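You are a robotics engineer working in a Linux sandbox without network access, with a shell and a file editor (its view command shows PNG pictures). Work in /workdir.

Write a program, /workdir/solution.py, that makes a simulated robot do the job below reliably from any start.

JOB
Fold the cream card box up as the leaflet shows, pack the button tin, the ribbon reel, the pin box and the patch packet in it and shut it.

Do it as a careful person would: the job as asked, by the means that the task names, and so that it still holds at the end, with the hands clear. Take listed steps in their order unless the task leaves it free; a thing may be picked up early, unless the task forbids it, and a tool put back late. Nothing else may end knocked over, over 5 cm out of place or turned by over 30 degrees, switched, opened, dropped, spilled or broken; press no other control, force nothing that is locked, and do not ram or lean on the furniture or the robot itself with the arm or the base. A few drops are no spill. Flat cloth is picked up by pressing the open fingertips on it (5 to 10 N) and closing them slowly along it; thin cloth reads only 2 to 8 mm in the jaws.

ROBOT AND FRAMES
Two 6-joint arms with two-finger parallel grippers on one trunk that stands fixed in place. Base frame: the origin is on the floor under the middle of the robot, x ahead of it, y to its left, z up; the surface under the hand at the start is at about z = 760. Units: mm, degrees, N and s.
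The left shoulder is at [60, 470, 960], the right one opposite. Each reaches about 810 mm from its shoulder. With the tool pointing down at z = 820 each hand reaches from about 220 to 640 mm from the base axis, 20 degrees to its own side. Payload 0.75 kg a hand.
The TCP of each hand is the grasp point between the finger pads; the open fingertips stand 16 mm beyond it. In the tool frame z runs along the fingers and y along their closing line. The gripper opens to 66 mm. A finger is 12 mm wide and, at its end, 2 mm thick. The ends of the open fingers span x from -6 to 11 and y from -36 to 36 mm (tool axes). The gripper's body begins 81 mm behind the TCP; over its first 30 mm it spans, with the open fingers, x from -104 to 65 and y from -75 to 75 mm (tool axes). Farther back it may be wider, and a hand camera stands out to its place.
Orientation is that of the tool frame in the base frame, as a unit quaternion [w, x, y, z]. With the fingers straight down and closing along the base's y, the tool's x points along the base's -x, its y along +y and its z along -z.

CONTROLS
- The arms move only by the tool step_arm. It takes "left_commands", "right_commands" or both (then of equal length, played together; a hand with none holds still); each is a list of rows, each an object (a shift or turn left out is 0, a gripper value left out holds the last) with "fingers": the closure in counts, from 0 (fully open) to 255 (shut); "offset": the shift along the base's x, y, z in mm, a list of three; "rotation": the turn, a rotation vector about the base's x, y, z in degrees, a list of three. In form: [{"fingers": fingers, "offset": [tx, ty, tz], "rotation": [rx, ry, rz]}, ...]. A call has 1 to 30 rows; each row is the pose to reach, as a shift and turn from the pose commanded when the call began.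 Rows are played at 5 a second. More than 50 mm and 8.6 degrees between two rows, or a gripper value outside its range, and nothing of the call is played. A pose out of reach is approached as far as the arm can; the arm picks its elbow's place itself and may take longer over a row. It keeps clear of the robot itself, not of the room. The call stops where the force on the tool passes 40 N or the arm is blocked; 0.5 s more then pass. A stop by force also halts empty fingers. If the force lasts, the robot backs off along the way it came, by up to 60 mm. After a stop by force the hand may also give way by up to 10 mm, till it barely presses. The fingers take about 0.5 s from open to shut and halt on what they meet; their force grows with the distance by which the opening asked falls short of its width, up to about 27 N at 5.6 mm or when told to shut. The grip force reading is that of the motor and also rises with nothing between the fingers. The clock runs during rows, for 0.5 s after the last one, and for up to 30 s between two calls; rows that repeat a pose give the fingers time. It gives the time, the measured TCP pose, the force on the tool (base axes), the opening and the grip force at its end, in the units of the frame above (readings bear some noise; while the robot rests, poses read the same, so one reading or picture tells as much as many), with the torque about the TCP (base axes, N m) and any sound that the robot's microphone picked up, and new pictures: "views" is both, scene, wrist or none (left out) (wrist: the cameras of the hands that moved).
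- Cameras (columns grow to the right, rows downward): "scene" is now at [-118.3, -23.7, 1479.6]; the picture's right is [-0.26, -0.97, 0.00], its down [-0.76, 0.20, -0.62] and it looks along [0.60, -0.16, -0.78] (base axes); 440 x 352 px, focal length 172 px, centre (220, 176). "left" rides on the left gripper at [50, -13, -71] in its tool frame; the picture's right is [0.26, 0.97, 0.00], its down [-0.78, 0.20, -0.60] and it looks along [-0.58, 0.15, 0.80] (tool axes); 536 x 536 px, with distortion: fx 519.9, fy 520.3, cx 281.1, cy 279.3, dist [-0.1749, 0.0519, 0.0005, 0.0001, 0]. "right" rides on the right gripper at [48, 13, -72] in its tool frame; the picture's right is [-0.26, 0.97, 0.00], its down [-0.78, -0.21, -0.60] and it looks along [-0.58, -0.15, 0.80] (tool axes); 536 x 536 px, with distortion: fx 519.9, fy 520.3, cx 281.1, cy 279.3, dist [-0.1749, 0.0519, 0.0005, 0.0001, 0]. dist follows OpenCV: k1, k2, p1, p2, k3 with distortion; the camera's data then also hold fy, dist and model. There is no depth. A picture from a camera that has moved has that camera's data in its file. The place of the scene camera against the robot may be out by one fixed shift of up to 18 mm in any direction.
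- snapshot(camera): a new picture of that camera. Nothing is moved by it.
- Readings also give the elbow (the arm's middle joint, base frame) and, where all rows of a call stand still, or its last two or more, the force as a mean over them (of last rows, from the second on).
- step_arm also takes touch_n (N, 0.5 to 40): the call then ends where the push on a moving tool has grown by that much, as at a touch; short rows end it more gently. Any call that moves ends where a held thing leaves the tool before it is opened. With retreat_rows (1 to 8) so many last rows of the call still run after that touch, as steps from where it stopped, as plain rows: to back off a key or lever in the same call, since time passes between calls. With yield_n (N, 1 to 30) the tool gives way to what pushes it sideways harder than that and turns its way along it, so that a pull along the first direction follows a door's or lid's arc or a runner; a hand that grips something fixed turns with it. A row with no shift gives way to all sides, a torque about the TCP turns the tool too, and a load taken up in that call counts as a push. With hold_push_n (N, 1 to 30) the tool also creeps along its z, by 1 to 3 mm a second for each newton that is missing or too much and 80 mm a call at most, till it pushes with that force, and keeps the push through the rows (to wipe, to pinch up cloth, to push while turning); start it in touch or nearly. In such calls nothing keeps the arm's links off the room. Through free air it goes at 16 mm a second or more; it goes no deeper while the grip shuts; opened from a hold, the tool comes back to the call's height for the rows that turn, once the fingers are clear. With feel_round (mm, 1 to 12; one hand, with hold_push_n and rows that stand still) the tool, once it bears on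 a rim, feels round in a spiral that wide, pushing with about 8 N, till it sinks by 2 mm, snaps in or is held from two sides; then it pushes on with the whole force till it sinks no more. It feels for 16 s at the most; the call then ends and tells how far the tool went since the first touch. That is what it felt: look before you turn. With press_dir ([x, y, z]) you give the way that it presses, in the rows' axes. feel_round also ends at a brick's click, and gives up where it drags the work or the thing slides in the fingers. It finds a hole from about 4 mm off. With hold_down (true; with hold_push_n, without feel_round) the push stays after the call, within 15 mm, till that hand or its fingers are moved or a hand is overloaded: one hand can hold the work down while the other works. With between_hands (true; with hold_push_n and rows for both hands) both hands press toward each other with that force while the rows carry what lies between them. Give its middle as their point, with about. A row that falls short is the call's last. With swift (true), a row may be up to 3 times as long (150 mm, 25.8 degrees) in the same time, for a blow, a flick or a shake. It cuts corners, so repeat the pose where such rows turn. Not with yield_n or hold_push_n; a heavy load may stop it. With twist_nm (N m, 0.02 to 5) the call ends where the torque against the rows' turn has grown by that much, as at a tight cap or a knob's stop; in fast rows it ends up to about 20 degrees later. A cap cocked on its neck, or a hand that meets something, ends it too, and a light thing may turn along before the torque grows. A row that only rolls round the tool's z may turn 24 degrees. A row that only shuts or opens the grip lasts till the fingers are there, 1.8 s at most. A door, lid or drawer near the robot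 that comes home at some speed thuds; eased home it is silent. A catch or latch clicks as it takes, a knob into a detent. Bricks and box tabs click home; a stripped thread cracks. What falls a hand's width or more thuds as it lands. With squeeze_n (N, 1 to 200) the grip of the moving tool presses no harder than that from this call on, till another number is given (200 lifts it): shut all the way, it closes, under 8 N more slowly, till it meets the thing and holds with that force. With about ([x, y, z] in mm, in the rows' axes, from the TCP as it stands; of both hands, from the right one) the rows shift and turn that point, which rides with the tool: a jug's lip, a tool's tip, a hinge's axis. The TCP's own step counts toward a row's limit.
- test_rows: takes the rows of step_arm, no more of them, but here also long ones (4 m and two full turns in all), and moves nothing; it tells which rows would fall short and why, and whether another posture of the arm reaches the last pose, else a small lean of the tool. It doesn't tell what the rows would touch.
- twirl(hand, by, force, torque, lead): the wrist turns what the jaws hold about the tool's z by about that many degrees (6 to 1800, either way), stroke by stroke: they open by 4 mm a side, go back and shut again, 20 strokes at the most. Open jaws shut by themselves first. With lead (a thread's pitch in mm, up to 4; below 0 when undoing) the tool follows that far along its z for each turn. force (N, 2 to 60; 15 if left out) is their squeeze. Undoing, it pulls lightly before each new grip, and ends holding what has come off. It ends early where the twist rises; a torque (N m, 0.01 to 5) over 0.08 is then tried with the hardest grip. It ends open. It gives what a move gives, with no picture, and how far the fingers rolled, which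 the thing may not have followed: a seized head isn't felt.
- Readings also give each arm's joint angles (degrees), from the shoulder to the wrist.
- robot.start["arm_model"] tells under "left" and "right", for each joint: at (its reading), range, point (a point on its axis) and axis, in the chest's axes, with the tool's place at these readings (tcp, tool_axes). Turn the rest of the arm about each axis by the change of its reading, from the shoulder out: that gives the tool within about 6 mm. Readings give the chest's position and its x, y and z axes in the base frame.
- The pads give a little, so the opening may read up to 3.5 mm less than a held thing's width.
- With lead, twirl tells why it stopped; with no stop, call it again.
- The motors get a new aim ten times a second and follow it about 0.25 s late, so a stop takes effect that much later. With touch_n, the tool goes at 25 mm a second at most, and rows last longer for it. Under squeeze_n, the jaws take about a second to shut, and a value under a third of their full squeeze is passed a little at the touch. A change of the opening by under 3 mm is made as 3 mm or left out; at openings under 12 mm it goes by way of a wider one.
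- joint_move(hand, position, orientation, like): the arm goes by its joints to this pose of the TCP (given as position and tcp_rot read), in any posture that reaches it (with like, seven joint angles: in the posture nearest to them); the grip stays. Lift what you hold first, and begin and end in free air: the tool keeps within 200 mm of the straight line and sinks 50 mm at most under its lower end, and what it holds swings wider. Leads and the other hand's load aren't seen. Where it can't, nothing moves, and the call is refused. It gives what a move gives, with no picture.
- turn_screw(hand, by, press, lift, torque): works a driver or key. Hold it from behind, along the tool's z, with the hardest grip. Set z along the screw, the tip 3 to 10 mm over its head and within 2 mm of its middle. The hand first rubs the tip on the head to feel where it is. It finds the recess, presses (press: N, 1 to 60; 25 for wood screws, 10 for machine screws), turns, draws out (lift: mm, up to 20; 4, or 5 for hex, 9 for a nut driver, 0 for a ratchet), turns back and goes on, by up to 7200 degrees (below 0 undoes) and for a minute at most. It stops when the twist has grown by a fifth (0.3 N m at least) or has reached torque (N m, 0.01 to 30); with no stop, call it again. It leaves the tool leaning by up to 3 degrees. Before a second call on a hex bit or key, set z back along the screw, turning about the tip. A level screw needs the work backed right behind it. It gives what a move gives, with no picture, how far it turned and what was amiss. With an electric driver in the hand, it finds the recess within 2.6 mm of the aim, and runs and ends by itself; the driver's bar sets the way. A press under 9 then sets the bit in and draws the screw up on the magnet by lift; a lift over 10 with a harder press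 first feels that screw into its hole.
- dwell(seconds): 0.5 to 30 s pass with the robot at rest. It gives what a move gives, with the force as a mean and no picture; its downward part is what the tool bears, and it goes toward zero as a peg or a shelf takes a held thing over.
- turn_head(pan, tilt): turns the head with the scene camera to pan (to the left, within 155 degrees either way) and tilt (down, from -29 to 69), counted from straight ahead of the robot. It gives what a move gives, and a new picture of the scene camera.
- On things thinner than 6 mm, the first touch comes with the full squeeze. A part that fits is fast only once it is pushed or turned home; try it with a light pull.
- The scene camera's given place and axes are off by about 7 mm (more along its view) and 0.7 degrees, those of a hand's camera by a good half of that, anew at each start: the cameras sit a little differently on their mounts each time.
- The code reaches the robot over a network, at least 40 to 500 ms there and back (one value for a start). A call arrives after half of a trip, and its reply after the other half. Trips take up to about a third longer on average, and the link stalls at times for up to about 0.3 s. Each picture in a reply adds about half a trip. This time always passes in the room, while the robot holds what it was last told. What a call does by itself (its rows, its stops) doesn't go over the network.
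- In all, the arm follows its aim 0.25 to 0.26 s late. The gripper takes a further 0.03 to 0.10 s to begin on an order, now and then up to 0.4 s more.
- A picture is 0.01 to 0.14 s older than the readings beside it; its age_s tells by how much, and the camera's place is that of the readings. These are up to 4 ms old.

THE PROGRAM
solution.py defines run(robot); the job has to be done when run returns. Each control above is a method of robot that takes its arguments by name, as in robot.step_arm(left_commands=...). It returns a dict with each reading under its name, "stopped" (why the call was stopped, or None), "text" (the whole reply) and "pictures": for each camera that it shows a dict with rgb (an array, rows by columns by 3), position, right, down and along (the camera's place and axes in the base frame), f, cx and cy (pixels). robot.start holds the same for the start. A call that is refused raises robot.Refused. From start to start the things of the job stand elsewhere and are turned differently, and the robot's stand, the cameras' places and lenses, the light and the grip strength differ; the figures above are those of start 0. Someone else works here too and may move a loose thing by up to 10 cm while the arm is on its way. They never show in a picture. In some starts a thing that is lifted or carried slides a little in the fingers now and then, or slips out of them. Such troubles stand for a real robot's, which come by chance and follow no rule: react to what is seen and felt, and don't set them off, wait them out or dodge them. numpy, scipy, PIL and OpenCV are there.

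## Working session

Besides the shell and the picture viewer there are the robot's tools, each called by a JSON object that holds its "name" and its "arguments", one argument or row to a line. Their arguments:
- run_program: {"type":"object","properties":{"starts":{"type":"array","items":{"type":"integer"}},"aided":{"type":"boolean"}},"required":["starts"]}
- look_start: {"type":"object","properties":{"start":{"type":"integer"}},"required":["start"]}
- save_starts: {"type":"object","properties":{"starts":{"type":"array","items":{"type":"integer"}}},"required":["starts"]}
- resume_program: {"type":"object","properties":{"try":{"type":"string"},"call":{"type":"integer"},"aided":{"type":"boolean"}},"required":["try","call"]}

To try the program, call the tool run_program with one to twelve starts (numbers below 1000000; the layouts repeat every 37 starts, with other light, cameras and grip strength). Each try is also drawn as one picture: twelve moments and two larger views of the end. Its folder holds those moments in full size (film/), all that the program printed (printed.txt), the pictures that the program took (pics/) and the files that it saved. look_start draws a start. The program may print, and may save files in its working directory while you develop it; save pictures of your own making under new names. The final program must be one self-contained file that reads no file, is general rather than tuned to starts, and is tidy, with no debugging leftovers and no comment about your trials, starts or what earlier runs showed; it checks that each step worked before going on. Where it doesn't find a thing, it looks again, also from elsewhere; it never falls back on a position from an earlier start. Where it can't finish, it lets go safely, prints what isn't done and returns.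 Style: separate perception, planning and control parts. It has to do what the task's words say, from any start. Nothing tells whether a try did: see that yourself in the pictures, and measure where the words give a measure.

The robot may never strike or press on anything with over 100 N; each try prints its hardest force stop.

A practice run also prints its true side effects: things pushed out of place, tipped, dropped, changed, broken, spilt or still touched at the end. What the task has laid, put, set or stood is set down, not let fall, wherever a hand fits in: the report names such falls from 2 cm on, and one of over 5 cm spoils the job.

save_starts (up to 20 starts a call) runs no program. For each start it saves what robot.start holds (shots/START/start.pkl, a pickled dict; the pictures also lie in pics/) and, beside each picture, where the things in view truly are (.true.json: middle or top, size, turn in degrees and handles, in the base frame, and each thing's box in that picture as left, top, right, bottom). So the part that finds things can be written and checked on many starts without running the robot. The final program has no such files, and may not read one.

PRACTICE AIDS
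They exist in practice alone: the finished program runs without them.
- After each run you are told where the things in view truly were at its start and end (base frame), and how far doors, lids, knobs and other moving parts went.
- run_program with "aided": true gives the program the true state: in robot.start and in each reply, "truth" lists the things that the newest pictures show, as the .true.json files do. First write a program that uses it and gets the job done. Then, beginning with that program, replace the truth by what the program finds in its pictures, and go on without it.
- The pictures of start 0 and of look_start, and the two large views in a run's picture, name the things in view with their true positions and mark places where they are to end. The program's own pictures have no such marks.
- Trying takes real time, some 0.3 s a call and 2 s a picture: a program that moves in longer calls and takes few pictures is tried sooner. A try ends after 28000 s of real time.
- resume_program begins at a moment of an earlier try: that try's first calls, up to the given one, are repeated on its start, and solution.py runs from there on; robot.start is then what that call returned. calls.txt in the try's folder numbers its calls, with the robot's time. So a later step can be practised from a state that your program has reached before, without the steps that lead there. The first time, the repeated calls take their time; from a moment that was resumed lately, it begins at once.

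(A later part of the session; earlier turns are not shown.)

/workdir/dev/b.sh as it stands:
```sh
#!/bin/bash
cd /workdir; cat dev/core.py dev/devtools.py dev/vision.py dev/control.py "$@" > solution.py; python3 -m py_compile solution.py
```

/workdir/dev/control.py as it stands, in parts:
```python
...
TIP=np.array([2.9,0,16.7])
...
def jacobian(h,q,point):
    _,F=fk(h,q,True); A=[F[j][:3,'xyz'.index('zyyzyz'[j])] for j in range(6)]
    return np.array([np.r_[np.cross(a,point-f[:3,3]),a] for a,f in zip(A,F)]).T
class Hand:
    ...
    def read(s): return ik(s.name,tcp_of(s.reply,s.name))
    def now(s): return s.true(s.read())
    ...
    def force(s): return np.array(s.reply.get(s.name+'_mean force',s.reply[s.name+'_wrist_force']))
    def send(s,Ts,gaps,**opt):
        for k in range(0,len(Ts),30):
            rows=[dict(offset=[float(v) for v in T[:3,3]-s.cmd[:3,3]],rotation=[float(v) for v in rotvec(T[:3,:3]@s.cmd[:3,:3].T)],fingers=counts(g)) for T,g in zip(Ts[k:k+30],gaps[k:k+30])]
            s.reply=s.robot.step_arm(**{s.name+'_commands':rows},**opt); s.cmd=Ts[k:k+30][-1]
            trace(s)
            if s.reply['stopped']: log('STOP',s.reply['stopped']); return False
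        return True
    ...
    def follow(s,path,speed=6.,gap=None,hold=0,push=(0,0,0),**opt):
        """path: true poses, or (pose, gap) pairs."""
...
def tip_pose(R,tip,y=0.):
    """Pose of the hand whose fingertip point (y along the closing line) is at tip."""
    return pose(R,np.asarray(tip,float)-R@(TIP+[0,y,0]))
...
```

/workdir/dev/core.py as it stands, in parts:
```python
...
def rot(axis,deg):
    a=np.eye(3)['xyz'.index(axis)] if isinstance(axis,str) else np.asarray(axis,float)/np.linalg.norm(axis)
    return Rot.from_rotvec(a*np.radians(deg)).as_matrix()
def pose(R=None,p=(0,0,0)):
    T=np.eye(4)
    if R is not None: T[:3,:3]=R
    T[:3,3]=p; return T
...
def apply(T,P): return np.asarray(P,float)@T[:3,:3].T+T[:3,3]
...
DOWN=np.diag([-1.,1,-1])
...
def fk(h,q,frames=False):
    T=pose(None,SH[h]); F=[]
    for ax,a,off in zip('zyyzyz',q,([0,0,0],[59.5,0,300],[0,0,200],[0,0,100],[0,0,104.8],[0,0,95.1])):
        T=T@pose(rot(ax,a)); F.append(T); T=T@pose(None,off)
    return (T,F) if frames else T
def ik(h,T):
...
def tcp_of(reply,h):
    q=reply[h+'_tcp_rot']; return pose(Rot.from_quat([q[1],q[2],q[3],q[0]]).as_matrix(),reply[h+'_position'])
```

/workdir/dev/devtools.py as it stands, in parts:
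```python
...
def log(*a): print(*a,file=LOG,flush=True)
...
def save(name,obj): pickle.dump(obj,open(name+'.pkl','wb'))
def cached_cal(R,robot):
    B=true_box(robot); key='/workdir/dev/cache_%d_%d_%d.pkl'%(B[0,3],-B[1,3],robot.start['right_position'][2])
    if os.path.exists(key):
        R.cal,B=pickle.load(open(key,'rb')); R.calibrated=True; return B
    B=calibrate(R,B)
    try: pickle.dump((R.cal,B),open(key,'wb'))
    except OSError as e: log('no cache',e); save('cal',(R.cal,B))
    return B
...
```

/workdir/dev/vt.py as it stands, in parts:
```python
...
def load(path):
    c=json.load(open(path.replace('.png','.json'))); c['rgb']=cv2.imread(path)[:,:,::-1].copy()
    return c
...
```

{"name": "run_program", "arguments": {
  "starts": [19],
  "aided": true
}}

```text
start 19: the program ran to its end; ended at 161 s after 105 calls; force stops 0; side effects: none; picture: runs/014_start19/film.png
truly, at the start (base frame, mm): cream card box middle [395.0, -300.0, 761.0], turned 180.0 degrees; button tin middle [425.0, 136.0, 774.0], turned -106.0 degrees; cream card box inside top [395.0, -302.0, 763.0], turned 180.0 degrees; ribbon reel middle [319.0, 77.0, 774.0], turned -106.0 degrees; pin box middle [402.0, 53.0, 773.0], turned -106.0 degrees; patch packet middle [342.0, 160.0, 774.0], turned -106.0 degrees; cream card box left side middle [517.0, -300.0, 761.0], turned to -0.0 degrees (shut 90.0, open 0.0); cream card box front wall middle [395.0, -183.0, 761.0], turned to -0.0 degrees (shut 90.0, open 0.0); cream card box back wall middle [395.0, -418.0, 761.0], turned to -0.0 degrees (shut 90.0, open 0.0); cream card box left front ear middle [517.0, -183.0, 761.0], turned to -0.0 degrees (shut 90.0, open 0.0); cream card box wall top middle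 [395.0, -154.0, 761.0], turned to 0.0 degrees (shut 90.0, open 0.0); cream card box left back ear middle [517.0, -417.0, 761.0], turned to 0.0 degrees (shut 90.0, open 0.0); cream card box right side middle [273.0, -300.0, 761.0], turned to 0.0 degrees (shut 90.0, open 0.0); leaflet middle [673.0, -370.0, 893.0], turned -97.0 degrees; cream card box inner wall middle [395.0, -126.0, 761.0], turned to 0.0 degrees (shut 90.0, open 0.0); wooden tray middle [372.0, 107.0, 766.0], turned -106.0 degrees
truly, at the end (base frame, mm): cream card box middle [402.0, -271.0, 762.0], turned 179.0 degrees; button tin middle [425.0, 136.0, 774.0], turned -106.0 degrees; cream card box inside top [402.0, -273.0, 763.0], turned 179.0 degrees; ribbon reel middle [319.0, 77.0, 774.0], turned -106.0 degrees; pin box middle [402.0, 53.0, 773.0], turned -106.0 degrees; patch packet middle [342.0, 160.0, 774.0], turned -106.0 degrees; cream card box lid flap middle [396.0, -608.0, 761.0], turned to -0.0 degrees (shut 90.0, open 0.0); cream card box lid middle [398.0, -500.0, 761.0], turned to 0.0 degrees (shut 90.0, open 0.0); cream card box left lid wing middle [510.0, -506.0, 762.0], turned to 0.1 degrees (shut 90.0, open 0.0); cream card box right lid wing middle [286.0, -501.0, 762.0], turned to 2.6 degrees (shut 90.0, open 0.0); wrist strap middle [526.0, -780.0, 762.0]; cream card box back wall middle [400.0, -388.0, 762.0], turned to -0.0 degrees (shut 90.0, open 0.0); charging cable plug middle [575.0, -798.0, 763.0], turned -54.0 degrees; cream card box right back ear middle [280.0, -385.0, 770.0], turned to 0.0 degrees (shut 90.0, open 0.0); cream card box left back ear middle [522.0, -390.0, 762.0], turned to 0.0 degrees (shut 90.0, open 0.0); wooden tray middle [372.0, 107.0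, 766.0], turned -106.0 degrees
truly, parts that move: cream card box left side turns from 90 (shut) to 0 (open) degrees: -0 at the start, -0 to 13.8 on the way, 0 at the end; cream card box front wall turns from 90 (shut) to 0 (open) degrees: -0 at the start, -0 to -0 on the way, 0 at the end; cream card box back wall turns from 90 (shut) to 0 (open) degrees: -0 at the start, -0 to -0 on the way, -0 at the end; cream card box left front ear turns from 90 (shut) to 0 (open) degrees: -0 at the start, -0 to -0 on the way, 0 at the end; cream card box wall top turns from 90 (shut) to 0 (open) degrees: 0 at the start, 0 to 0 on the way, -0 at the end; cream card box left back ear turns from 90 (shut) to 0 (open) degrees: 0 at the start, 0 to 0 on the way, 0 at the end; cream card box right side turns from 90 (shut) to 0 (open) degrees: 0 at the start, 0 to 43.9 on the way, 19.2 at the end; cream card box inner wall turns from 90 (shut) to 0 (open) degrees: 0 at the start, 0 to 0 on the way, 0 at the end
```

```bash
cd /workdir; grep -v settle $(ls -d runs/* | tail -1)/log.txt
```

```text
(7.4 -0.1 0.0|0.0 0.0 -0.5)
--- side- 10 25 10
above [-87.2 -0.3 8.0] [-153.3 -0.4 5.2] F [-0.8 -0.7 0.2] g66.1/0.1 (-4.9 3.4 -0.5|0.0 -0.0 0.5) 
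push [-85.0 -0.2 1.3] [-147.6 -0.5 -1.4] F [-2.2 -0.9 17.4] g62.6/0.0 (-4.9 3.4 0.1|0.1 -0.1 0.5) 
sq [-85.2 -0.2 1.3] [-146.7 -0.5 -1.4] F [-3.0 -0.8 17.6] g61.6/9.6 (-4.9 3.5 0.2|0.1 -0.2 0.5) 
a5 [-85.5 -0.1 1.5] [-146.5 -0.3 6.7] F [-4.0 -3.2 18.6] g61.2/8.4 (-5.0 3.5 0.2|0.1 -0.0 0.5) side-=9.2
a10 [-85.5 -0.2 1.9] [-145.2 -0.4 12.5] F [-4.4 -3.3 19.3] g60.7/9.0 (-4.9 3.5 0.2|0.1 -0.2 0.5) side-=15.4
a14 [-85.1 -0.3 1.9] [-143.8 -0.5 16.6] F [-3.5 -3.7 19.3] g60.5/7.7 (-4.9 3.5 0.2|0.1 -0.2 0.5) side-=20.3
a18 [-85.4 0.0 1.7] [-142.4 -0.2 20.2] F [-4.4 -4.1 22.2] g59.9/8.7 (-4.9 3.6 0.2|0.1 -0.2 0.5) side-=25.0
a22 [-85.3 -0.2 1.9] [-140.3 -0.4 24.5] F [-5.8 -3.3 20.3] g59.4/8.9 (-4.9 3.6 0.2|0.1 -0.2 0.5) side-=30.3
a26 [-86.0 0.0 2.1] [-138.4 -0.2 28.2] F [-5.0 -1.6 19.2] g58.5/8.6 (-4.9 3.5 0.1|0.1 -0.1 0.5) side-=35.0
a30 [-86.2 0.1 2.4] [-136.2 -0.1 31.4] F [-4.8 -2.7 21.2] g57.8/8.0 (-4.9 3.5 0.1|0.1 -0.1 0.5) side-=39.1
a35 [-89.1 0.4 2.7] [-133.4 0.1 34.4] F [-6.6 -4.2 19.1] g54.5/8.4 (-4.9 3.5 0.2|0.1 -0.1 0.5) side-=43.9
a40 [-94.1 0.3 2.9] [-124.5 0.1 28.9] F [-0.5 -0.8 6.5] g40.0/0.0 (-1.0 3.3 0.1|0.1 -0.2 0.1) side-=19.8
up [-86.5 1.1 82.6] [-152.6 1.0 79.9] F [1.6 1.5 -0.3] g66.1/0.0 (7.2 4.3 0.2|0.1 -0.1 -0.3) side-=19.2
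--- side+ 6 25 10
above [151.4 -3.3 2.7] [85.4 -3.1 6.2] F [-3.8 -1.4 0.6] g66.1/0.0 (-4.9 3.4 0.3|0.0 -0.1 0.5) 
push [149.3 -4.5 -1.7] [86.2 -4.2 1.2] F [2.8 1.7 5.7] g63.2/0.0 (-5.2 3.4 -0.1|0.2 0.1 0.5) 
sq [147.5 -4.5 -1.7] [87.0 -4.2 1.1] F [4.6 1.0 8.3] g60.5/8.1 (-4.6 3.6 0.1|0.1 -0.0 0.4) 
a5 [146.8 -4.7 6.3] [86.9 -4.4 1.5] F [6.7 2.5 9.0] g60.1/6.9 (-4.6 3.6 -0.0|0.1 -0.0 0.4) side+=9.0
a10 [145.4 -5.0 11.1] [86.6 -4.7 1.4] F [5.7 1.6 9.2] g59.6/4.7 (-5.4 3.4 -0.0|0.1 -0.0 0.4) side+=13.8
a14 [130.6 -4.6 11.2] [89.2 -4.6 1.6] F [-2.0 -0.3 7.4] g42.5/0.1 (-3.7 3.6 0.2|0.1 -0.0 0.2) 
up [149.7 -4.4 71.7] [84.0 -4.5 75.8] F [-3.6 -0.9 -0.1] g65.9/0.0 (-10.2 2.0 0.3|0.0 -0.1 0.8) 
--- wing+ 10 25 16
above [140.5 -230.8 4.4] [74.7 -230.3 7.4] F [-0.3 0.2 0.9] g65.9/0.0 (-4.7 3.6 0.7|0.2 -0.0 0.4) 
push [132.9 -230.9 -2.5] [73.1 -230.6 0.3] F [0.2 -0.2 3.7] g59.9/0.1 (-5.8 3.7 0.2|0.1 -0.1 0.3) 
sq [128.2 -231.2 -2.0] [78.0 -230.9 0.4] F [2.3 -0.0 5.9] g50.2/5.8 (-7.4 5.0 0.7|0.1 0.1 -0.6) wing+=0.6
a5 [126.5 -231.1 4.2] [80.1 -231.0 0.5] F [5.3 -0.5 7.1] g46.6/8.8 (-7.9 5.4 0.5|0.2 -0.1 -0.7) wing+=8.7
a10 [124.2 -231.2 8.6] [79.3 -230.9 0.9] F [4.4 -0.3 7.9] g45.5/8.8 (-8.9 5.7 0.5|0.2 -0.1 -0.8) wing+=13.8
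up [137.9 -229.5 71.8] [71.9 -229.5 75.5] F [-3.0 -0.3 0.4] g66.1/0.0 (-11.9 7.5 0.5|0.2 -0.1 -2.1) 
--- wing- 16 30 16
above [-75.0 -230.1 9.3] [-141.1 -230.6 6.4] F [1.0 -0.7 -2.2] g66.1/0.0 (-5.1 3.1 0.5|0.2 -0.1 0.5) 
push [-77.4 -229.2 1.0] [-138.2 -229.7 -1.0] F [-1.9 -0.7 13.8] g60.8/0.0 (-5.1 3.1 0.3|0.2 -0.1 0.5) 
sq [-79.3 -229.5 0.6] [-135.0 -229.7 -1.4] F [-4.7 0.1 17.8] g55.8/16.3 (-5.5 3.0 0.4|0.2 -0.1 0.4) 
a5 [-80.6 -229.5 1.0] [-134.8 -229.7 6.3] F [-6.0 -0.5 16.5] g54.4/15.5 (-5.5 3.0 0.4|0.2 -0.1 0.4) wing-=10.1
a10 [-85.6 -229.5 0.9] [-133.6 -229.7 10.5] F [-6.6 1.4 13.1] g49.0/9.8 (-5.5 3.0 0.5|0.2 -0.1 0.4) wing-=16.1
a14 [-92.7 -229.7 1.5] [-126.7 -230.0 10.9] F [-2.2 0.9 2.4] g35.3/0.0 (-4.1 3.4 0.5|0.2 -0.1 0.9) wing-=2.8
up [-80.1 -228.6 79.3] [-146.2 -228.8 77.2] F [2.3 -0.4 -0.9] g66.1/0.1 (2.1 5.1 0.5|0.2 -0.1 2.5) wing-=2.6
--- flap 6 15 16
above [1.6 -366.4 6.0] [1.7 -300.3 8.8] F [-1.5 1.3 0.8] g66.1/0.1 (-5.1 3.3 0.6|0.2 0.0 0.5) 
push [-0.4 -357.9 -0.5] [-0.2 -297.0 2.3] F [0.9 -0.9 -0.6] g61.0/0.1 (-5.1 3.5 0.3|-0.0 0.0 0.5) 
sq [-1.2 -344.6 -0.5] [-1.3 -308.3 1.2] F [0.9 -0.6 -0.3] g36.4/0.1 (-5.0 16.6 0.6|0.2 0.0 0.5) 
a5 [-2.1 -330.8 1.5] [-2.2 -318.6 0.5] F [3.4 -2.6 -0.2] g12.2/0.0 (-5.1 20.6 0.3|0.2 0.0 0.5) 
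up [-0.6 -365.7 79.8] [-0.7 -299.7 82.6] F [-0.3 1.1 -2.2] g66.1/0.1 (-5.3 28.1 0.4|0.1 -0.3 0.5) 
```

```bash
cd /workdir; grep -B8 above $(ls -d runs/* | tail -1)/log.txt | grep -v "^a[0-9]\|^up" | cut -c1-120; cat dev/an2.py; ls runs/*/trace.pkl; python3 - <<'EOF'
import pickle
s=pickle.load(open('/workdir/shots/19/start.pkl','rb'))
print(s.keys()); print(s['text'][:1500])
EOF
```

```text
(7.4 -0.1 0.0|0.0 0.0 -0.5)
--- side- 10 25 10
   settle [-0.4  0.6 -1.7] [-0.3 -0.3 -0.1  0.4  0.4 -0.5]
   settle [-1.7 -1.5 -0.4] [-0.1 -0.  -0.1  0.2 -0.4 -0.3]
   settle [ 0.3  0.2 -0.1] [ 0.1 -0.  -0.  -0.2  0.2 -0.1]
   settle [ 1.2 -0.6 -0.8] [ 0.2 -0.2 -0.   0.1  0.3 -0. ]
   settle [-1.3 -0.6 -0.1] [-0.1  0.  -0.  -0.1 -0.3  0.1]
   settle [0.6 1.4 1. ] [-0.1  0.2  0.  -0.1  0.2 -0. ]
above [-87.2 -0.3 8.0] [-153.3 -0.4 5.2] F [-0.8 -0.7 0.2] g66.1/0.1 (-4.9 3.4 -0.5|0.0 -0.0 0.5) 
--
--- side+ 6 25 10
   settle [1.5 0.  1.1] [ 0.2  0.   0.2 -0.4 -0.1  0.7]
   settle [ 0.5  0.2 -0.7] [-0.  -0.2  0.3  0.1 -0.1 -0.3]
   settle [-0.6  0.8  1.7] [-0.1  0.5 -0.5 -0.1  0.4  0.2]
   settle [ 0.4  1.1 -0.6] [-0.1 -0.  -0.1 -0.1  0.4 -0.4]
   settle [-1.8  0.2 -2.6] [-0.1 -0.3  0.   0.  -0.2  0. ]
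   settle [0.3 1.2 2.8] [-0.1  0.3 -0.  -0.  -0.1 -0. ]
above [151.4 -3.3 2.7] [85.4 -3.1 6.2] F [-3.8 -1.4 0.6] g66.1/0.0 (-4.9 3.4 0.3|0.0 -0.1 0.5) 
--
--- wing+ 10 25 16
   settle [ 0.1 -6.4  0.4] [ 0.6 -0.1  0.2  0.5 -0.   0.4]
   settle [ 0.5  2.3 -1.2] [-0.2 -0.1 -0.  -0.2  0.2 -0.4]
   settle [-1.1 -0.5  0.6] [ 0.1  0.1 -0.1 -0.  -0.2  0.2]
   settle [-0.2 -0.6 -0.4] [ 0.1 -0.  -0.  -0.1  0.  -0.2]
   settle [-0.2  0.7 -1.5] [-0.1 -0.2 -0.   0.1  0.1  0.2]
   settle [0.1 0.3 2.3] [-0.1  0.3 -0.   0.  -0.2  0.1]
above [140.5 -230.8 4.4] [74.7 -230.3 7.4] F [-0.3 0.2 0.9] g65.9/0.0 (-4.7 3.6 0.7|0.2 -0.0 0.4) 
--
--- wing- 16 30 16
   settle [ 0.8 -1.  -0.9] [ 0.2 -0.4  0.3  0.   0.1 -0.3]
   settle [ 0.7  1.3 -0.8] [-0.5 -0.2 -0.   0.3  0.3 -0.8]
   settle [-0.6 -0.1  0.4] [ 0.1  0.2 -0.1 -0.   0.   0.2]
   settle [ 0.1 -0.5 -0.5] [ 0.3 -0.2  0.1 -0.5 -0.   0.4]
   settle [ 0.4 -0.4  0.3] [-0.   0.1  0.   0.2  0.   0.2]
above [-75.0 -230.1 9.3] [-141.1 -230.6 6.4] F [1.0 -0.7 -2.2] g66.1/0.0 (-5.1 3.1 0.5|0.2 -0.1 0.5) 
--
--- flap 6 15 16
   settle [0.5 0.1 2.2] [-0.   0.1  0.4 -0.  -0.8  0.2]
   settle [-0.5  0.3 -0.4] [ 0.   0.  -0.1 -0.1  0.1  0.1]
   settle [-1.3  0.6 -1.1] [-0.  -0.1 -0.1  0.1 -0.1 -0.1]
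   settle [ 2.1 -1.2  1.9] [ 0.1  0.1  0.3 -0.2 -0.1  0.1]
   settle [-1.1 -0.5 -0.6] [ 0.   0.1 -0.3  0.3  0.4 -0.1]
   settle [-1.4  0.1 -0.1] [ 0.1 -0.  -0.   0.1 -0.3 -0.1]
above [1.6 -366.4 6.0] [1.7 -300.3 8.8] F [-1.5 1.3 0.8] g66.1/0.1 (-5.1 3.3 0.6|0.2 0.0 0.5) 
import pickle,glob,sys
exec(open('dev/core.py').read()); exec(open('dev/vision.py').read()); exec(open('dev/control.py').read())
s=open('dev/cal2.py').read(); exec(s[s.index('def grav'):s.index('for run in')])
np.set_printoptions(precision=2)
for f in sorted(glob.glob('runs/*/trace.pkl'))[-2:]:
    tr=[t for t in pickle.load(open(f,'rb')) if 'dir' in t]
    Q=np.array([ik('right',t['M']) for t in tr]); G=np.array([grav(q) for q in Q]); S=np.array([t['dir'] for t in tr])
    def res(x): 
        E=np.array([q-ik('right',pose(None,x[:3])@t['cmd']) for q,t in zip(Q,tr)])
        return (E-(x[3:9]*G-S*(x[9:15]+x[15:21]*abs(G))+x[21:27])).ravel()
    sol=least_squares(lambda x:np.r_[res(x),x[:3]*.01,x[3:9]*.01,x[15:21]*.01,x[21:]*2],np.zeros(27))
    print(f,sol.x[:3]); print(sol.x[3:].reshape(-1,6)); print('res',res(sol.x).reshape(-1,6).std(0),'G',G.mean(0),G.std(0))
    tau=[]
    for q,t in zip(Q,tr):
        J=jacobian('right',q,t['M'][:3,3]); J[:3]/=1000; tau.append(J.T@np.r_[t['F'],t['mom']])
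    tau=np.array(tau); print('tau mean',tau.mean(0),'tau*dir',(tau*S).mean(0),'sd',(tau-S*(tau*S).mean(0)).std(0))
runs/008_start19/trace.pkl
runs/009_start19/trace.pkl
runs/009_start21/trace.pkl
runs/010_start19/trace.pkl
runs/011_start19/trace.pkl
dict_keys(['stopped', 'text', 'time_s', 'left_position', 'left_tcp_rot', 'left_wrist_force', 'left_moment', 'left_finger_gap', 'left_grasp_force', 'left_joint angles', 'left_elbow', 'right_position', 'right_tcp_rot', 'right_wrist_force', 'right_moment', 'right_finger_gap', 'right_grasp_force', 'right_joint angles', 'right_elbow', 'chest position', 'chest axes', 'head pan, tilt', 'pictures', 'arm_model'])
time_s: 0.0
left_position: [285.8, 37.0, 1046.2]
left_tcp_rot: [-0.004, 0.003, 1.0, 0.008]
left_wrist_force: [-0.1, 0.3, 0.2]
left_moment: [-0.03, -0.02, 0.0]
left_finger_gap: 66.1
left_grasp_force: 0.1
left_joint angles: [62.4, 28.7, 0.0, 51.4, 0.0, 100.9, 62.1]
left_elbow: [151.0, 296.3, 1194.9]
right_position: [430.1, -297.4, 1001.6]
right_tcp_rot: [-0.007, -0.002, 1.0, -0.004]
right_wrist_force: [-0.3, -0.4, 0.1]
right_moment: [-0.01, -0.01, 0.01]
right_finger_gap: 66.1
right_grasp_force: 0.1
right_joint angles: [25.0, 10.8, 0.0, 87.3, -0.1, 82.8, 24.8]
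right_elbow: [164.2, -421.9, 1243.8]
chest position: [-0.1, 0.0, 960.1]
chest axes: [[1.0, -0.0002, 0.0], [0.0002, 1.0, 0.0], [0.0, 0.0, 1.0]]
head pan, tilt: [3.9, 67.6]
```

```bash
cd /workdir; cat > dev/e7.py <<'EOF'
def run(robot):
    R=Hand(robot,'right'); R.cmd[:3,:3]=DOWN; q=ik('right',R.cmd); out=[]
    for P in ([300,-400,830],[520,-300,830],[560,-520,830]):
        q1=ik('right',pose(rot('z',90)@DOWN,P)); n=int(np.ceil(abs(q1-q).max()/3.5))+3
        R.send([fk('right',q+(q1-q)*(k+1)/n) for k in range(n)],[66]*n); q=q1; seq=[]
        def step(d,n=1):
            nonlocal q
            R.send([fk('right',q+d*(k+1)/n) for k in range(n)],[66]*n); q=q+d; seq.append(np.r_[q,R.read(),R.force(),R.reply['right_moment']])
        u=np.array([1,1,-1,1,1,1.])
        step(-2*u,4); step(2*u,4)
        for k in range(3): step(.1*u)
        for k in range(14): step(-.15*u)
        step(0*u,5)
        for k in range(7): step(.3*u)
        step(0*u,5)
        step(-1.5*u,1); step(1.5*u,1); step(-1.5*u,3); step(1.5*u,3); step(-1.5*u,10); step(1.5*u,10); step(-5*u,2); step(5*u,2)
        out.append(np.array(seq))
    save('hyst',out)
EOF
dev/b.sh dev/e7.py
```

```text
(no output)
```

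{"name": "run_program", "arguments": {
  "starts": [19]
}}

```text
start 19: the program ran to its end; ended at 135 s after 112 calls; force stops 0; side effects: none; picture: runs/015_start19/film.png
truly, at the start (base frame, mm): cream card box middle [395.0, -300.0, 761.0], turned 180.0 degrees; button tin middle [425.0, 136.0, 774.0], turned -106.0 degrees; cream card box inside top [395.0, -302.0, 763.0], turned 180.0 degrees; ribbon reel middle [319.0, 77.0, 774.0], turned -106.0 degrees; pin box middle [402.0, 53.0, 773.0], turned -106.0 degrees; patch packet middle [342.0, 160.0, 774.0], turned -106.0 degrees; cream card box left side middle [517.0, -300.0, 761.0], turned to -0.0 degrees (shut 90.0, open 0.0); cream card box front wall middle [395.0, -183.0, 761.0], turned to -0.0 degrees (shut 90.0, open 0.0); cream card box back wall middle [395.0, -418.0, 761.0], turned to -0.0 degrees (shut 90.0, open 0.0); cream card box left front ear middle [517.0, -183.0, 761.0], turned to -0.0 degrees (shut 90.0, open 0.0); cream card box wall top middle [395.0, -154.0, 761.0], turned to 0.0 degrees (shut 90.0, open 0.0); cream card box left back ear middle [517.0, -417.0, 761.0], turned to 0.0 degrees (shut 90.0, open 0.0); cream card box right side middle [273.0, -300.0, 761.0], turned to 0.0 degrees (shut 90.0, open 0.0); leaflet middle [673.0, -370.0, 893.0], turned -97.0 degrees; cream card box inner wall middle [395.0, -126.0, 761.0], turned to 0.0 degrees (shut 90.0, open 0.0); wooden tray middle [372.0, 107.0, 766.0], turned -106.0 degrees
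truly, at the end (base frame, mm): cream card box middle [395.0, -300.0, 761.0], turned 180.0 degrees; button tin middle [425.0, 136.0, 774.0], turned -106.0 degrees; cream card box inside top [395.0, -302.0, 763.0], turned 180.0 degrees; ribbon reel middle [319.0, 77.0, 774.0], turned -106.0 degrees; pin box middle [402.0, 53.0, 773.0], turned -106.0 degrees; patch packet middle [342.0, 160.0, 774.0], turned -106.0 degrees; cream card box left lid wing middle [507.0, -533.0, 761.0], turned to 0.0 degrees (shut 90.0, open 0.0); cream card box left back ear middle [517.0, -417.0, 761.0], turned to 0.0 degrees (shut 90.0, open 0.0); cream card box lid middle [395.0, -530.0, 761.0], turned to 0.0 degrees (shut 90.0, open 0.0); leaflet middle [679.0, -379.0, 893.0], turned -95.0 degrees; cream card box back wall middle [395.0, -418.0, 761.0], turned to -0.0 degrees (shut 90.0, open 0.0); cream card box lid flap middle [395.0, -637.0, 761.0], turned to 0.0 degrees (shut 90.0, open 0.0); cream card box left side middle [517.0, -300.0, 761.0], turned to -0.0 degrees (shut 90.0, open 0.0); cream card box right lid wing middle [283.0, -533.0, 761.0], turned to 0.0 degrees (shut 90.0, open 0.0); wooden tray middle [372.0, 107.0, 766.0], turned -106.0 degrees; cream card box right back ear middle [273.0, -417.0, 761.0], turned to 0.0 degrees (shut 90.0, open 0.0)
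truly, parts that move: cream card box left side turns from 90 (shut) to 0 (open) degrees: -0 at the start, -0 to -0 on the way, -0 at the end; cream card box front wall turns from 90 (shut) to 0 (open) degrees: -0 at the start, -0 to -0 on the way, -0 at the end; cream card box back wall turns from 90 (shut) to 0 (open) degrees: -0 at the start, -0 to -0 on the way, -0 at the end; cream card box left front ear turns from 90 (shut) to 0 (open) degrees: -0 at the start, -0 to -0 on the way, -0 at the end; cream card box wall top turns from 90 (shut) to 0 (open) degrees: 0 at the start, 0 to 0 on the way, 0 at the end; cream card box left back ear turns from 90 (shut) to 0 (open) degrees: 0 at the start, 0 to 0 on the way, 0 at the end; cream card box right side turns from 90 (shut) to 0 (open) degrees: 0 at the start, 0 to 0 on the way, 0 at the end; cream card box inner wall turns from 90 (shut) to 0 (open) degrees: 0 at the start, 0 to 0 on the way, 0 at the end
```

```bash
cd /workdir; python3 - <<'EOF'
import pickle,glob,numpy as np
np.set_printoptions(precision=2,suppress=True,linewidth=200)
o=pickle.load(open(sorted(glob.glob('runs/*/hyst.pkl'))[-1],'rb'))
u=np.array([1,1,-1,1,1,1.])
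for s in o[1:2]:
    print(s[0,:6])
    for r in s: print('%5.2f'%(r[0]-s[1,0]),(r[6:12]-s[1,6:12])*u,(r[:6]-r[6:12])*u,np.round(r[12:15],0))
for s in (o[0],o[2]):
    print(s[0,:6])
    for r in s[[0,1,4,18,19,26,27,28,29,30,31,32,33,34,35]]: print('%5.2f'%(r[0]-s[1,0]),(r[:6]-r[6:12])*u,np.round(r[12:15],0))
EOF
```

```text
[ 18.28  33.91  83.52  -2.    60.57 -71.72]
-2.00 [-1.87 -0.17 -0.66 -1.32 -1.06 -1.95] [ 0.02 -2.13 -0.04 -0.53 -0.15  0.43] [ 4.  1. -1.]
 0.00 [ 0.  0. -0.  0.  0.  0.] [ 0.15 -0.31  1.3   0.15  0.79  0.48] [-4. -1.  0.]
 0.10 [0.07 0.11 0.24 0.06 0.29 0.12] [ 0.18 -0.31  1.16  0.19  0.6   0.46] [-2. -1.  0.]
 0.20 [0.25 0.19 0.26 0.07 0.23 0.14] [ 0.1  -0.29  1.24  0.28  0.76  0.54] [-4. -1.  1.]
 0.30 [0.38 0.42 0.67 0.15 0.81 0.55] [ 0.07 -0.43  0.93  0.3   0.28  0.23] [-4. -1.  0.]
 0.15 [0.31 0.5  0.74 0.38 0.9  0.53] [-0.01 -0.66  0.71 -0.08  0.03  0.1 ] [-3. -1.  1.]
 0.00 [0.23 0.48 0.76 0.42 0.58 0.35] [-0.08 -0.79  0.54 -0.27  0.21  0.13] [0. 0. 0.]
-0.15 [-0.03  0.47  0.74  0.42  0.57  0.17] [ 0.03 -0.93  0.41 -0.42  0.07  0.16] [ 2.  0. -1.]
-0.30 [ 0.04  0.52  0.78 -0.11  0.47  0.09] [-0.19 -1.12  0.22 -0.04  0.01  0.09] [2. 1. 0.]
-0.45 [-0.16  0.52  0.79 -0.11  0.48 -0.19] [-0.14 -1.27  0.07 -0.19 -0.14  0.22] [ 1.  1. -0.]
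-0.60 [-0.39  0.54  0.8  -0.12  0.47 -0.41] [-0.06 -1.44 -0.1  -0.33 -0.28  0.3 ] [ 2.  0. -0.]
-0.75 [-0.44  0.5   0.4  -0.47 -0.04 -0.45] [-0.16 -1.55  0.16 -0.13  0.08  0.18] [ 4.  1. -1.]
-0.90 [-0.7   0.51  0.38 -0.48 -0.08 -0.71] [-0.06 -1.71  0.03 -0.27 -0.04  0.29] [1. 0. 0.]
-1.05 [-0.88  0.45 -0.14 -0.48 -0.54 -0.88] [-0.03 -1.81  0.39 -0.42  0.28  0.31] [ 5.  1. -0.]
-1.20 [-1.14  0.46 -0.15 -0.49 -0.56 -1.14] [ 0.08 -1.97  0.26 -0.56  0.15  0.42] [ 4.  0. -2.]
-1.35 [-1.15  0.35 -0.34 -1.08 -0.89 -1.02] [-0.05 -2.    0.29 -0.12  0.33  0.15] [ 4.  2. -1.]
-1.50 [-1.35  0.31 -0.28 -0.96 -0.74 -1.28] [-0.   -2.12  0.08 -0.39  0.03  0.26] [ 3.  1. -2.]
-1.65 [-1.48  0.19 -0.4  -1.03 -0.9  -1.38] [-0.02 -2.14  0.05 -0.47  0.03  0.21] [ 3.  1. -1.]
-1.80 [-1.67 -0.32 -0.94 -1.26 -1.3  -1.45] [ 0.02 -1.79  0.45 -0.39  0.28  0.13] [ 3.  1. -1.]
-1.80 [-1.69 -0.27 -0.79 -1.44 -1.14 -1.55] [ 0.04 -1.84  0.29 -0.21  0.13  0.23] [ 3.  1. -1.]
-1.50 [-1.67 -0.35 -0.95 -1.38 -1.07 -1.72] [ 0.32 -1.45  0.75  0.03  0.35  0.7 ] [ 0. -0. -2.]
-1.20 [-1.39 -0.38 -0.91 -0.91 -1.04 -1.19] [ 0.34 -1.12  1.01 -0.14  0.62  0.47] [-2. -0.  0.]
-0.90 [-0.97 -0.32 -0.41 -0.78 -0.28 -1.  ] [ 0.22 -0.88  0.81  0.03  0.17  0.58] [-3. -1. -1.]
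-0.60 [-0.64 -0.37 -0.42 -0.48 -0.25 -0.65] [ 0.18 -0.54  1.12  0.03  0.44  0.53] [-3. -0.  0.]
-0.30 [-0.48 -0.32 -0.29 -0.13 -0.27 -0.66] [ 0.33 -0.28  1.29 -0.02  0.76  0.84] [-4. -2. -0.]
 0.00 [-0.11 -0.01  0.08 -0.    0.1  -0.03] [ 0.26 -0.29  1.22  0.15  0.69  0.51] [-4. -1.  1.]
 0.30 [0.28 0.26 0.37 0.25 0.46 0.16] [ 0.17 -0.26  1.24  0.2   0.62  0.62] [-3. -2.  0.]
 0.30 [0.29 0.31 0.48 0.25 0.53 0.17] [ 0.16 -0.32  1.12  0.2   0.56  0.61] [-3. -1.  0.]
-1.20 [-1.36  0.33  0.02 -0.55 -0.41 -1.34] [ 0.31 -1.84  0.08 -0.5  -0.    0.62] [ 4.  1. -1.]
 0.30 [0.34 0.56 0.68 0.26 0.73 0.13] [ 0.11 -0.56  0.92  0.19  0.35  0.65] [-4. -2.  1.]
-1.20 [-1.05  0.52 -0.08 -0.66 -0.5  -0.97] [-0.   -2.03  0.19 -0.39  0.08  0.25] [ 5.  1. -1.]
 0.30 [0.24 0.44 0.49 0.37 0.45 0.15] [ 0.21 -0.45  1.11  0.08  0.63  0.63] [-3. -1.  1.]
-1.20 [-0.97  0.41  0.06 -0.72 -0.4  -1.03] [-0.08 -1.92  0.04 -0.33 -0.02  0.31] [ 5.  2. -1.]
 0.30 [0.16 0.43 0.36 0.54 0.27 0.15] [ 0.29 -0.44  1.24 -0.09  0.81  0.63] [-4. -2.  1.]
-4.70 [-4.72 -3.02 -3.55 -4.12 -3.97 -4.38] [ 0.17 -1.99  0.16 -0.43  0.05  0.17] [ 4.  2. -1.]
 0.30 [0.39 0.2  0.17 0.48 0.16 0.25] [ 0.05 -0.2   1.43 -0.03  0.92  0.54] [-3. -1.  1.]
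[ 14.26  -2.31 142.49  -2.    37.82 -75.74]
-2.00 [ 0.01 -1.38 -0.16 -0.51 -0.09  0.46] [ 3.  0. -1.]
 0.00 [ 0.28 -0.55  0.82 -0.03  0.71  0.47] [-2. -0.  0.]
 0.30 [ 0.15 -0.27  1.04  0.26  0.94  0.34] [-2. -0. -0.]
-1.80 [-0.03 -1.15 -0.01 -0.66  0.16  0.69] [ 3.  0. -1.]
-1.80 [-0.06 -1.04  0.07 -0.66  0.13  0.66] [ 2.  1. -1.]
 0.30 [ 0.14 -0.33  0.9  -0.05  0.5   0.41] [-2. -2. -0.]
 0.30 [ 0.14 -0.36  0.83 -0.04  0.46  0.41] [-2. -1.  0.]
-1.20 [ 0.08 -1.17  0.08 -0.82  0.32  0.76] [2. 0. 0.]
 0.30 [ 0.27 -0.21  1.18 -0.06  0.91  0.71] [-3. -1. -0.]
-1.20 [-0.02 -1.09  0.27 -0.75  0.59  0.6 ] [ 3.  1. -1.]
 0.30 [ 0.45 -0.35  1.06 -0.3   0.97  1.08] [-2. -1.  0.]
-1.20 [-0.11 -1.02  0.18 -0.4   0.29  0.56] [ 2.  1. -1.]
 0.30 [ 0.3  -0.26  0.89 -0.3   0.72  0.6 ] [-2. -0. -1.]
-4.70 [-0.11 -1.1  -0.05 -0.56  0.06  0.31] [ 2.  0. -0.]
 0.30 [0.26 0.1  1.1  0.02 0.68 0.81] [-2.  0. -1.]
[ -7.71  36.09  79.49  -2.    62.42 -97.71]
-2.00 [ 0.03 -2.3  -0.14 -0.35 -0.37  0.08] [ 5. -0. -1.]
 0.00 [ 0.12 -0.56  0.88  0.11  0.47  0.55] [-4.  0.  0.]
 0.30 [ 0.32 -0.52  0.9  -0.27  0.36  0.74] [-4.  0.  1.]
-1.80 [ 0.13 -2.27 -0.02 -0.51 -0.13  0.34] [ 4. -0. -1.]
-1.80 [ 0.14 -2.25 -0.04 -0.51 -0.17  0.36] [ 4. -0. -2.]
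 0.30 [ 0.32 -0.35  1.14 -0.21  0.69  0.55] [-4.  0.  0.]
 0.30 [ 0.29 -0.42  0.97 -0.21  0.58  0.52] [-3.  0.  0.]
-1.20 [ 0.26 -1.91  0.29 -0.6  -0.    0.31] [ 5. -0. -1.]
 0.30 [ 0.19 -0.44  1.08  0.09  0.5   0.93] [-3.  0.  0.]
-1.20 [-0.02 -1.92 -0.   -0.26 -0.07  0.36] [ 4. -1. -1.]
 0.30 [ 0.27 -0.42  1.24 -0.01  0.72  0.73] [-4. -0.  0.]
-1.20 [-0.03 -1.93  0.13 -0.26  0.07  0.43] [ 5. -1. -2.]
 0.30 [ 0.22 -0.38  0.99  0.17  0.44  0.6 ] [-4. -1.  1.]
-4.70 [ 0.31 -1.87  0.32 -0.35  0.03  0.38] [ 4. -2. -0.]
 0.30 [ 0.16 -0.36  1.25  0.07  0.75  0.91] [-5.  1. -0.]
```

```bash
cd /workdir; python3 dev/an2.py 2>&1 | tail -16; cat > dev/e8.py <<'EOF'
def run(robot):
    R=Hand(robot,'right'); B=cached_cal(R,robot); out=[]; np.set_printoptions(precision=2)
    def line(tag):
        q=R.read(); e=ik('right',R.cmd)-q; J=jacobian('right',q,tcp_of(R.reply,'right')[:3,3]); J[:3]/=1000
        log(tag,'tip',apply(R.now(),TIP).round(1),'e',e[[1,2,4]],'F',R.force().round(0),'tau',(J.T@np.r_[R.force(),R.reply['right_moment']])[[1,2,4]])
    for P in ([330,-330,763],[480,-520,763]):
        T=lambda z: tip_pose(rot('z',90)@DOWN,np.add(P,[0,0,z]))
        R.follow([T(60)],30,gap=20); R.follow([T(3)],4); line('above'); c0=R.cmd.copy()
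        for k in range(1,9):
            R.send([pose(None,[0,0,-3*k+1.5])@c0,pose(None,[0,0,-3*k])@c0],[20,20]); line('%d'%(3*k))
            if R.force()[2]>25: break
        R.send([pose(None,[0,0,-3*k+(3*k+20)*(i+1)/6])@c0 for i in range(6)],[20]*6); R.send([pose(None,[0,0,20-4*(i+1)])@c0 for i in range(5)],[20]*5); line('again')
        for n in (10,20):
            R.send([R.cmd]*10,[20]*10,hold_push_n=n,press_dir=[0,0,-1]); line('hold%d'%n); log(R.reply['time_s'],R.reply['text'][:300].replace('\n',' | '))
            R.send([R.cmd]*3,[20]*3); line('after')
        R.send([pose(None,[0,0,5*(i+1)])@R.cmd for i in range(10)],[20]*10); line('lifted')
EOF
dev/b.sh dev/e8.py
```

```text
    self.f = self.fun_wrapped(xp_copy(self.x))
             ~~~~~~~~~~~~~~~~^^^^^^^^^^^^^^^^^
    return np.atleast_1d(self.fun(x))
                         ~~~~~~~~^^^
    return self.f(x, *self.args, **self.kwargs)
           ~~~~~~^^^^^^^^^^^^^^^^^^^^^^^^^^^^^^
  File "/workdir/dev/an2.py", line 11, in <lambda>
    sol=least_squares(lambda x:np.r_[res(x),x[:3]*.01,x[3:9]*.01,x[15:21]*.01,x[21:]*2],np.zeros(27))
                                     ~~~^^^
  File "/workdir/dev/an2.py", line 10, in res
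    return (E-(x[3:9]*G-S*(x[9:15]+x[15:21]*abs(G))+x[21:27])).ravel()
               ~~~~~~^~
ValueError: operands could not be broadcast together with shapes (6,) (0,) 
```

{"name": "run_program", "arguments": {
  "starts": [19],
  "aided": true
}}

```text
start 19: the program ran to its end; ended at 49 s after 25 calls; force stops 0; side effects: none; picture: runs/016_start19/film.png
truly, at the start (base frame, mm): cream card box middle [395.0, -300.0, 761.0], turned 180.0 degrees; button tin middle [425.0, 136.0, 774.0], turned -106.0 degrees; cream card box inside top [395.0, -302.0, 763.0], turned 180.0 degrees; ribbon reel middle [319.0, 77.0, 774.0], turned -106.0 degrees; pin box middle [402.0, 53.0, 773.0], turned -106.0 degrees; patch packet middle [342.0, 160.0, 774.0], turned -106.0 degrees; cream card box left side middle [517.0, -300.0, 761.0], turned to -0.0 degrees (shut 90.0, open 0.0); cream card box front wall middle [395.0, -183.0, 761.0], turned to -0.0 degrees (shut 90.0, open 0.0); cream card box back wall middle [395.0, -418.0, 761.0], turned to -0.0 degrees (shut 90.0, open 0.0); cream card box left front ear middle [517.0, -183.0, 761.0], turned to -0.0 degrees (shut 90.0, open 0.0); cream card box wall top middle [395.0, -154.0, 761.0], turned to 0.0 degrees (shut 90.0, open 0.0); cream card box left back ear middle [517.0, -417.0, 761.0], turned to 0.0 degrees (shut 90.0, open 0.0); cream card box right side middle [273.0, -300.0, 761.0], turned to 0.0 degrees (shut 90.0, open 0.0); leaflet middle [673.0, -370.0, 893.0], turned -97.0 degrees; cream card box inner wall middle [395.0, -126.0, 761.0], turned to 0.0 degrees (shut 90.0, open 0.0); wooden tray middle [372.0, 107.0, 766.0], turned -106.0 degrees
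truly, at the end (base frame, mm): cream card box middle [394.0, -298.0, 762.0], turned 179.0 degrees; button tin middle [425.0, 136.0, 774.0], turned -106.0 degrees; cream card box inside top [394.0, -300.0, 763.0], turned 179.0 degrees; ribbon reel middle [319.0, 77.0, 774.0], turned -106.0 degrees; pin box middle [402.0, 53.0, 773.0], turned -106.0 degrees; patch packet middle [342.0, 160.0, 774.0], turned -106.0 degrees; cream card box left lid wing middle [502.0, -533.0, 762.0], turned to 0.0 degrees (shut 90.0, open 0.0); cream card box lid middle [390.0, -528.0, 761.0], turned to 0.0 degrees (shut 90.0, open 0.0); cream card box left back ear middle [514.0, -417.0, 762.0], turned to 0.0 degrees (shut 90.0, open 0.0); cream card box back wall middle [392.0, -416.0, 762.0], turned to -0.0 degrees (shut 90.0, open 0.0); cream card box lid flap middle [388.0, -635.0, 762.0], turned to 0.0 degrees (shut 90.0, open 0.0); cream card box right lid wing middle [278.0, -529.0, 762.0], turned to 0.0 degrees (shut 90.0, open 0.0); cream card box left side middle [516.0, -301.0, 762.0], turned to 0.0 degrees (shut 90.0, open 0.0); cream card box right back ear middle [270.0, -413.0, 762.0], turned to 0.0 degrees (shut 90.0, open 0.0); leaflet middle [673.0, -370.0, 893.0], turned -97.0 degrees; cream card box right side middle [272.0, -296.0, 762.0], turned to 0.0 degrees (shut 90.0, open 0.0)
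truly, parts that move: cream card box left side turns from 90 (shut) to 0 (open) degrees: -0 at the start, -0 to -0 on the way, 0 at the end; cream card box front wall turns from 90 (shut) to 0 (open) degrees: -0 at the start, -0 to -0 on the way, 0 at the end; cream card box back wall turns from 90 (shut) to 0 (open) degrees: -0 at the start, -0 to -0 on the way, -0 at the end; cream card box left front ear turns from 90 (shut) to 0 (open) degrees: -0 at the start, -0 to -0 on the way, -0 at the end; cream card box wall top turns from 90 (shut) to 0 (open) degrees: 0 at the start, 0 to 0 on the way, -0 at the end; cream card box left back ear turns from 90 (shut) to 0 (open) degrees: 0 at the start, 0 to 0 on the way, 0 at the end; cream card box right side turns from 90 (shut) to 0 (open) degrees: 0 at the start, 0 to 0 on the way, 0 at the end; cream card box inner wall turns from 90 (shut) to 0 (open) degrees: 0 at the start, 0 to 0 on the way, -0 at the end
```

```bash
cd /workdir; cat $(ls -d runs/* | tail -1)/log.txt
```

```text
above tip [ 329.3 -329.2  764.4] e [-0.31 -0.09  0.18] F [0. 1. 1.] tau [-0.27 -0.26 -0.  ]
3 tip [ 329.5 -329.1  761.6] e [-0.29 -0.04  0.12] F [ 1. -0.  6.] tau [-1.78 -1.17  0.  ]
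6 tip [ 330.  -329.2  761.5] e [ 0.23  0.   -0.33] F [-3. -2. 22.] tau [-5.44 -1.42  1.18]
9 tip [ 330.4 -329.1  761.6] e [ 0.82 -0.   -0.78] F [-8. -6. 34.] tau [-8.08 -0.68  2.57]
again tip [ 328.3 -330.2  763.3] e [-0.55 -0.03 -0.07] F [0. 1. 2.] tau [-0.41 -0.31  0.04]
hold10 tip [ 328.9 -330.   761.3] e [-0.88 -0.1   0.55] F [-2. -2. 12.] tau [-2.85 -0.37  0.91]
16.4 time_s: 16.4 | left_position: [285.9, 37.5, 1047.6] | left_tcp_rot: [-0.004, 0.003, 1.0, 0.009] | left_wrist_force: [-1.0, 1.1, -0.6] | left_mean force: [-0.5, 1.18, -0.82] | left_moment: [-0.03, -0.01, 0.01] | left_finger_gap: 66.1 | left_grasp_force: 0.1 | left_joint angles: [62.4, 28.8, 0.0, 51.1, 0.0, 101.3, 62
after tip [ 329.1 -329.9  761.3] e [-0.89 -0.09  0.58] F [-3. -3. 18.] tau [-4.28 -0.59  1.22]
hold20 tip [ 329.3 -329.9  761.3] e [-0.91 -0.06  0.56] F [-4. -3. 21.] tau [-4.99 -0.65  1.44]
20.4 time_s: 20.4 | left_position: [285.9, 37.5, 1047.6] | left_tcp_rot: [-0.004, 0.003, 1.0, 0.009] | left_wrist_force: [-1.4, 0.7, -0.5] | left_mean force: [-0.44, 0.91, -0.53] | left_moment: [-0.03, 0.0, 0.03] | left_finger_gap: 66.1 | left_grasp_force: 0.1 | left_joint angles: [62.4, 28.8, 0.0, 51.0, 0.0, 101.3, 62.
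after tip [ 329.3 -329.9  761.3] e [-0.91 -0.06  0.56] F [-3. -2. 20.] tau [-4.94 -1.02  1.22]
lifted tip [ 323.2 -333.3  799.7] e [-2.38 -1.18  1.81] F [-1.  0. -2.] tau [0.62 0.62 0.03]
above tip [ 480.  -520.6  760.6] e [-0.79 -0.28  0.82] F [ 0. -0.  7.] tau [-2.88 -1.37  0.24]
3 tip [ 480.3 -520.7  760.4] e [-0.4  -0.31  0.61] F [-4.  0. 15.] tau [-5.47 -1.5   1.08]
6 tip [ 480.5 -520.7  760.3] e [-0.05 -0.22  0.17] F [-7.  2. 20.] tau [-6.8  -0.99  1.86]
9 tip [ 481.1 -520.8  760.2] e [ 0.33 -0.2  -0.07] F [-9.  1. 25.] tau [-8.33 -1.11  2.37]
12 tip [ 481.5 -520.9  760.1] e [ 0.7  -0.14 -0.4 ] F [-11.   1.  32.] tau [-10.7   -1.71   2.86]
again tip [ 478.7 -520.7  760.3] e [-0.81 -0.3   0.53] F [-4. -1.  9.] tau [-3.06 -0.17  0.98]
hold10 tip [ 478.9 -520.7  760.3] e [-0.81 -0.33  0.65] F [-4.  1. 12.] tau [-3.99 -0.6   0.99]
41.4 time_s: 41.4 | left_position: [285.9, 37.3, 1047.4] | left_tcp_rot: [-0.004, 0.003, 1.0, 0.009] | left_wrist_force: [-0.8, 0.1, -0.4] | left_mean force: [-0.32, 0.28, 0.07] | left_moment: [-0.04, 0.01, -0.02] | left_finger_gap: 66.1 | left_grasp_force: 0.0 | left_joint angles: [62.4, 28.9, 0.0, 51.0, 0.0, 101.3, 62
after tip [ 478.9 -520.7  760.3] e [-0.81 -0.33  0.65] F [-5.  1. 11.] tau [-3.72 -0.4   1.  ]
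hold20 tip [ 480.4 -521.   760.2] e [-0.9  -0.18  0.84] F [-8.  1. 20.] tau [-6.86 -0.91  1.89]
45.3 time_s: 45.3 | left_position: [285.9, 37.3, 1047.4] | left_tcp_rot: [-0.004, 0.003, 1.0, 0.009] | left_wrist_force: [0.2, 0.7, -0.7] | left_mean force: [-0.2, 0.22, 0.08] | left_moment: [-0.01, -0.04, 0.01] | left_finger_gap: 66.1 | left_grasp_force: 0.1 | left_joint angles: [62.4, 28.9, 0.0, 51.0, 0.0, 101.3, 62.1
after tip [ 480.4 -521.   760.3] e [-0.89 -0.18  0.82] F [-8.  1. 19.] tau [-6.34 -0.68  1.84]
lifted tip [ 472.  -520.3  790.9] e [-2.88 -1.33  1.93] F [-0. -1. -3.] tau [ 1.04  0.55 -0.1 ]
```

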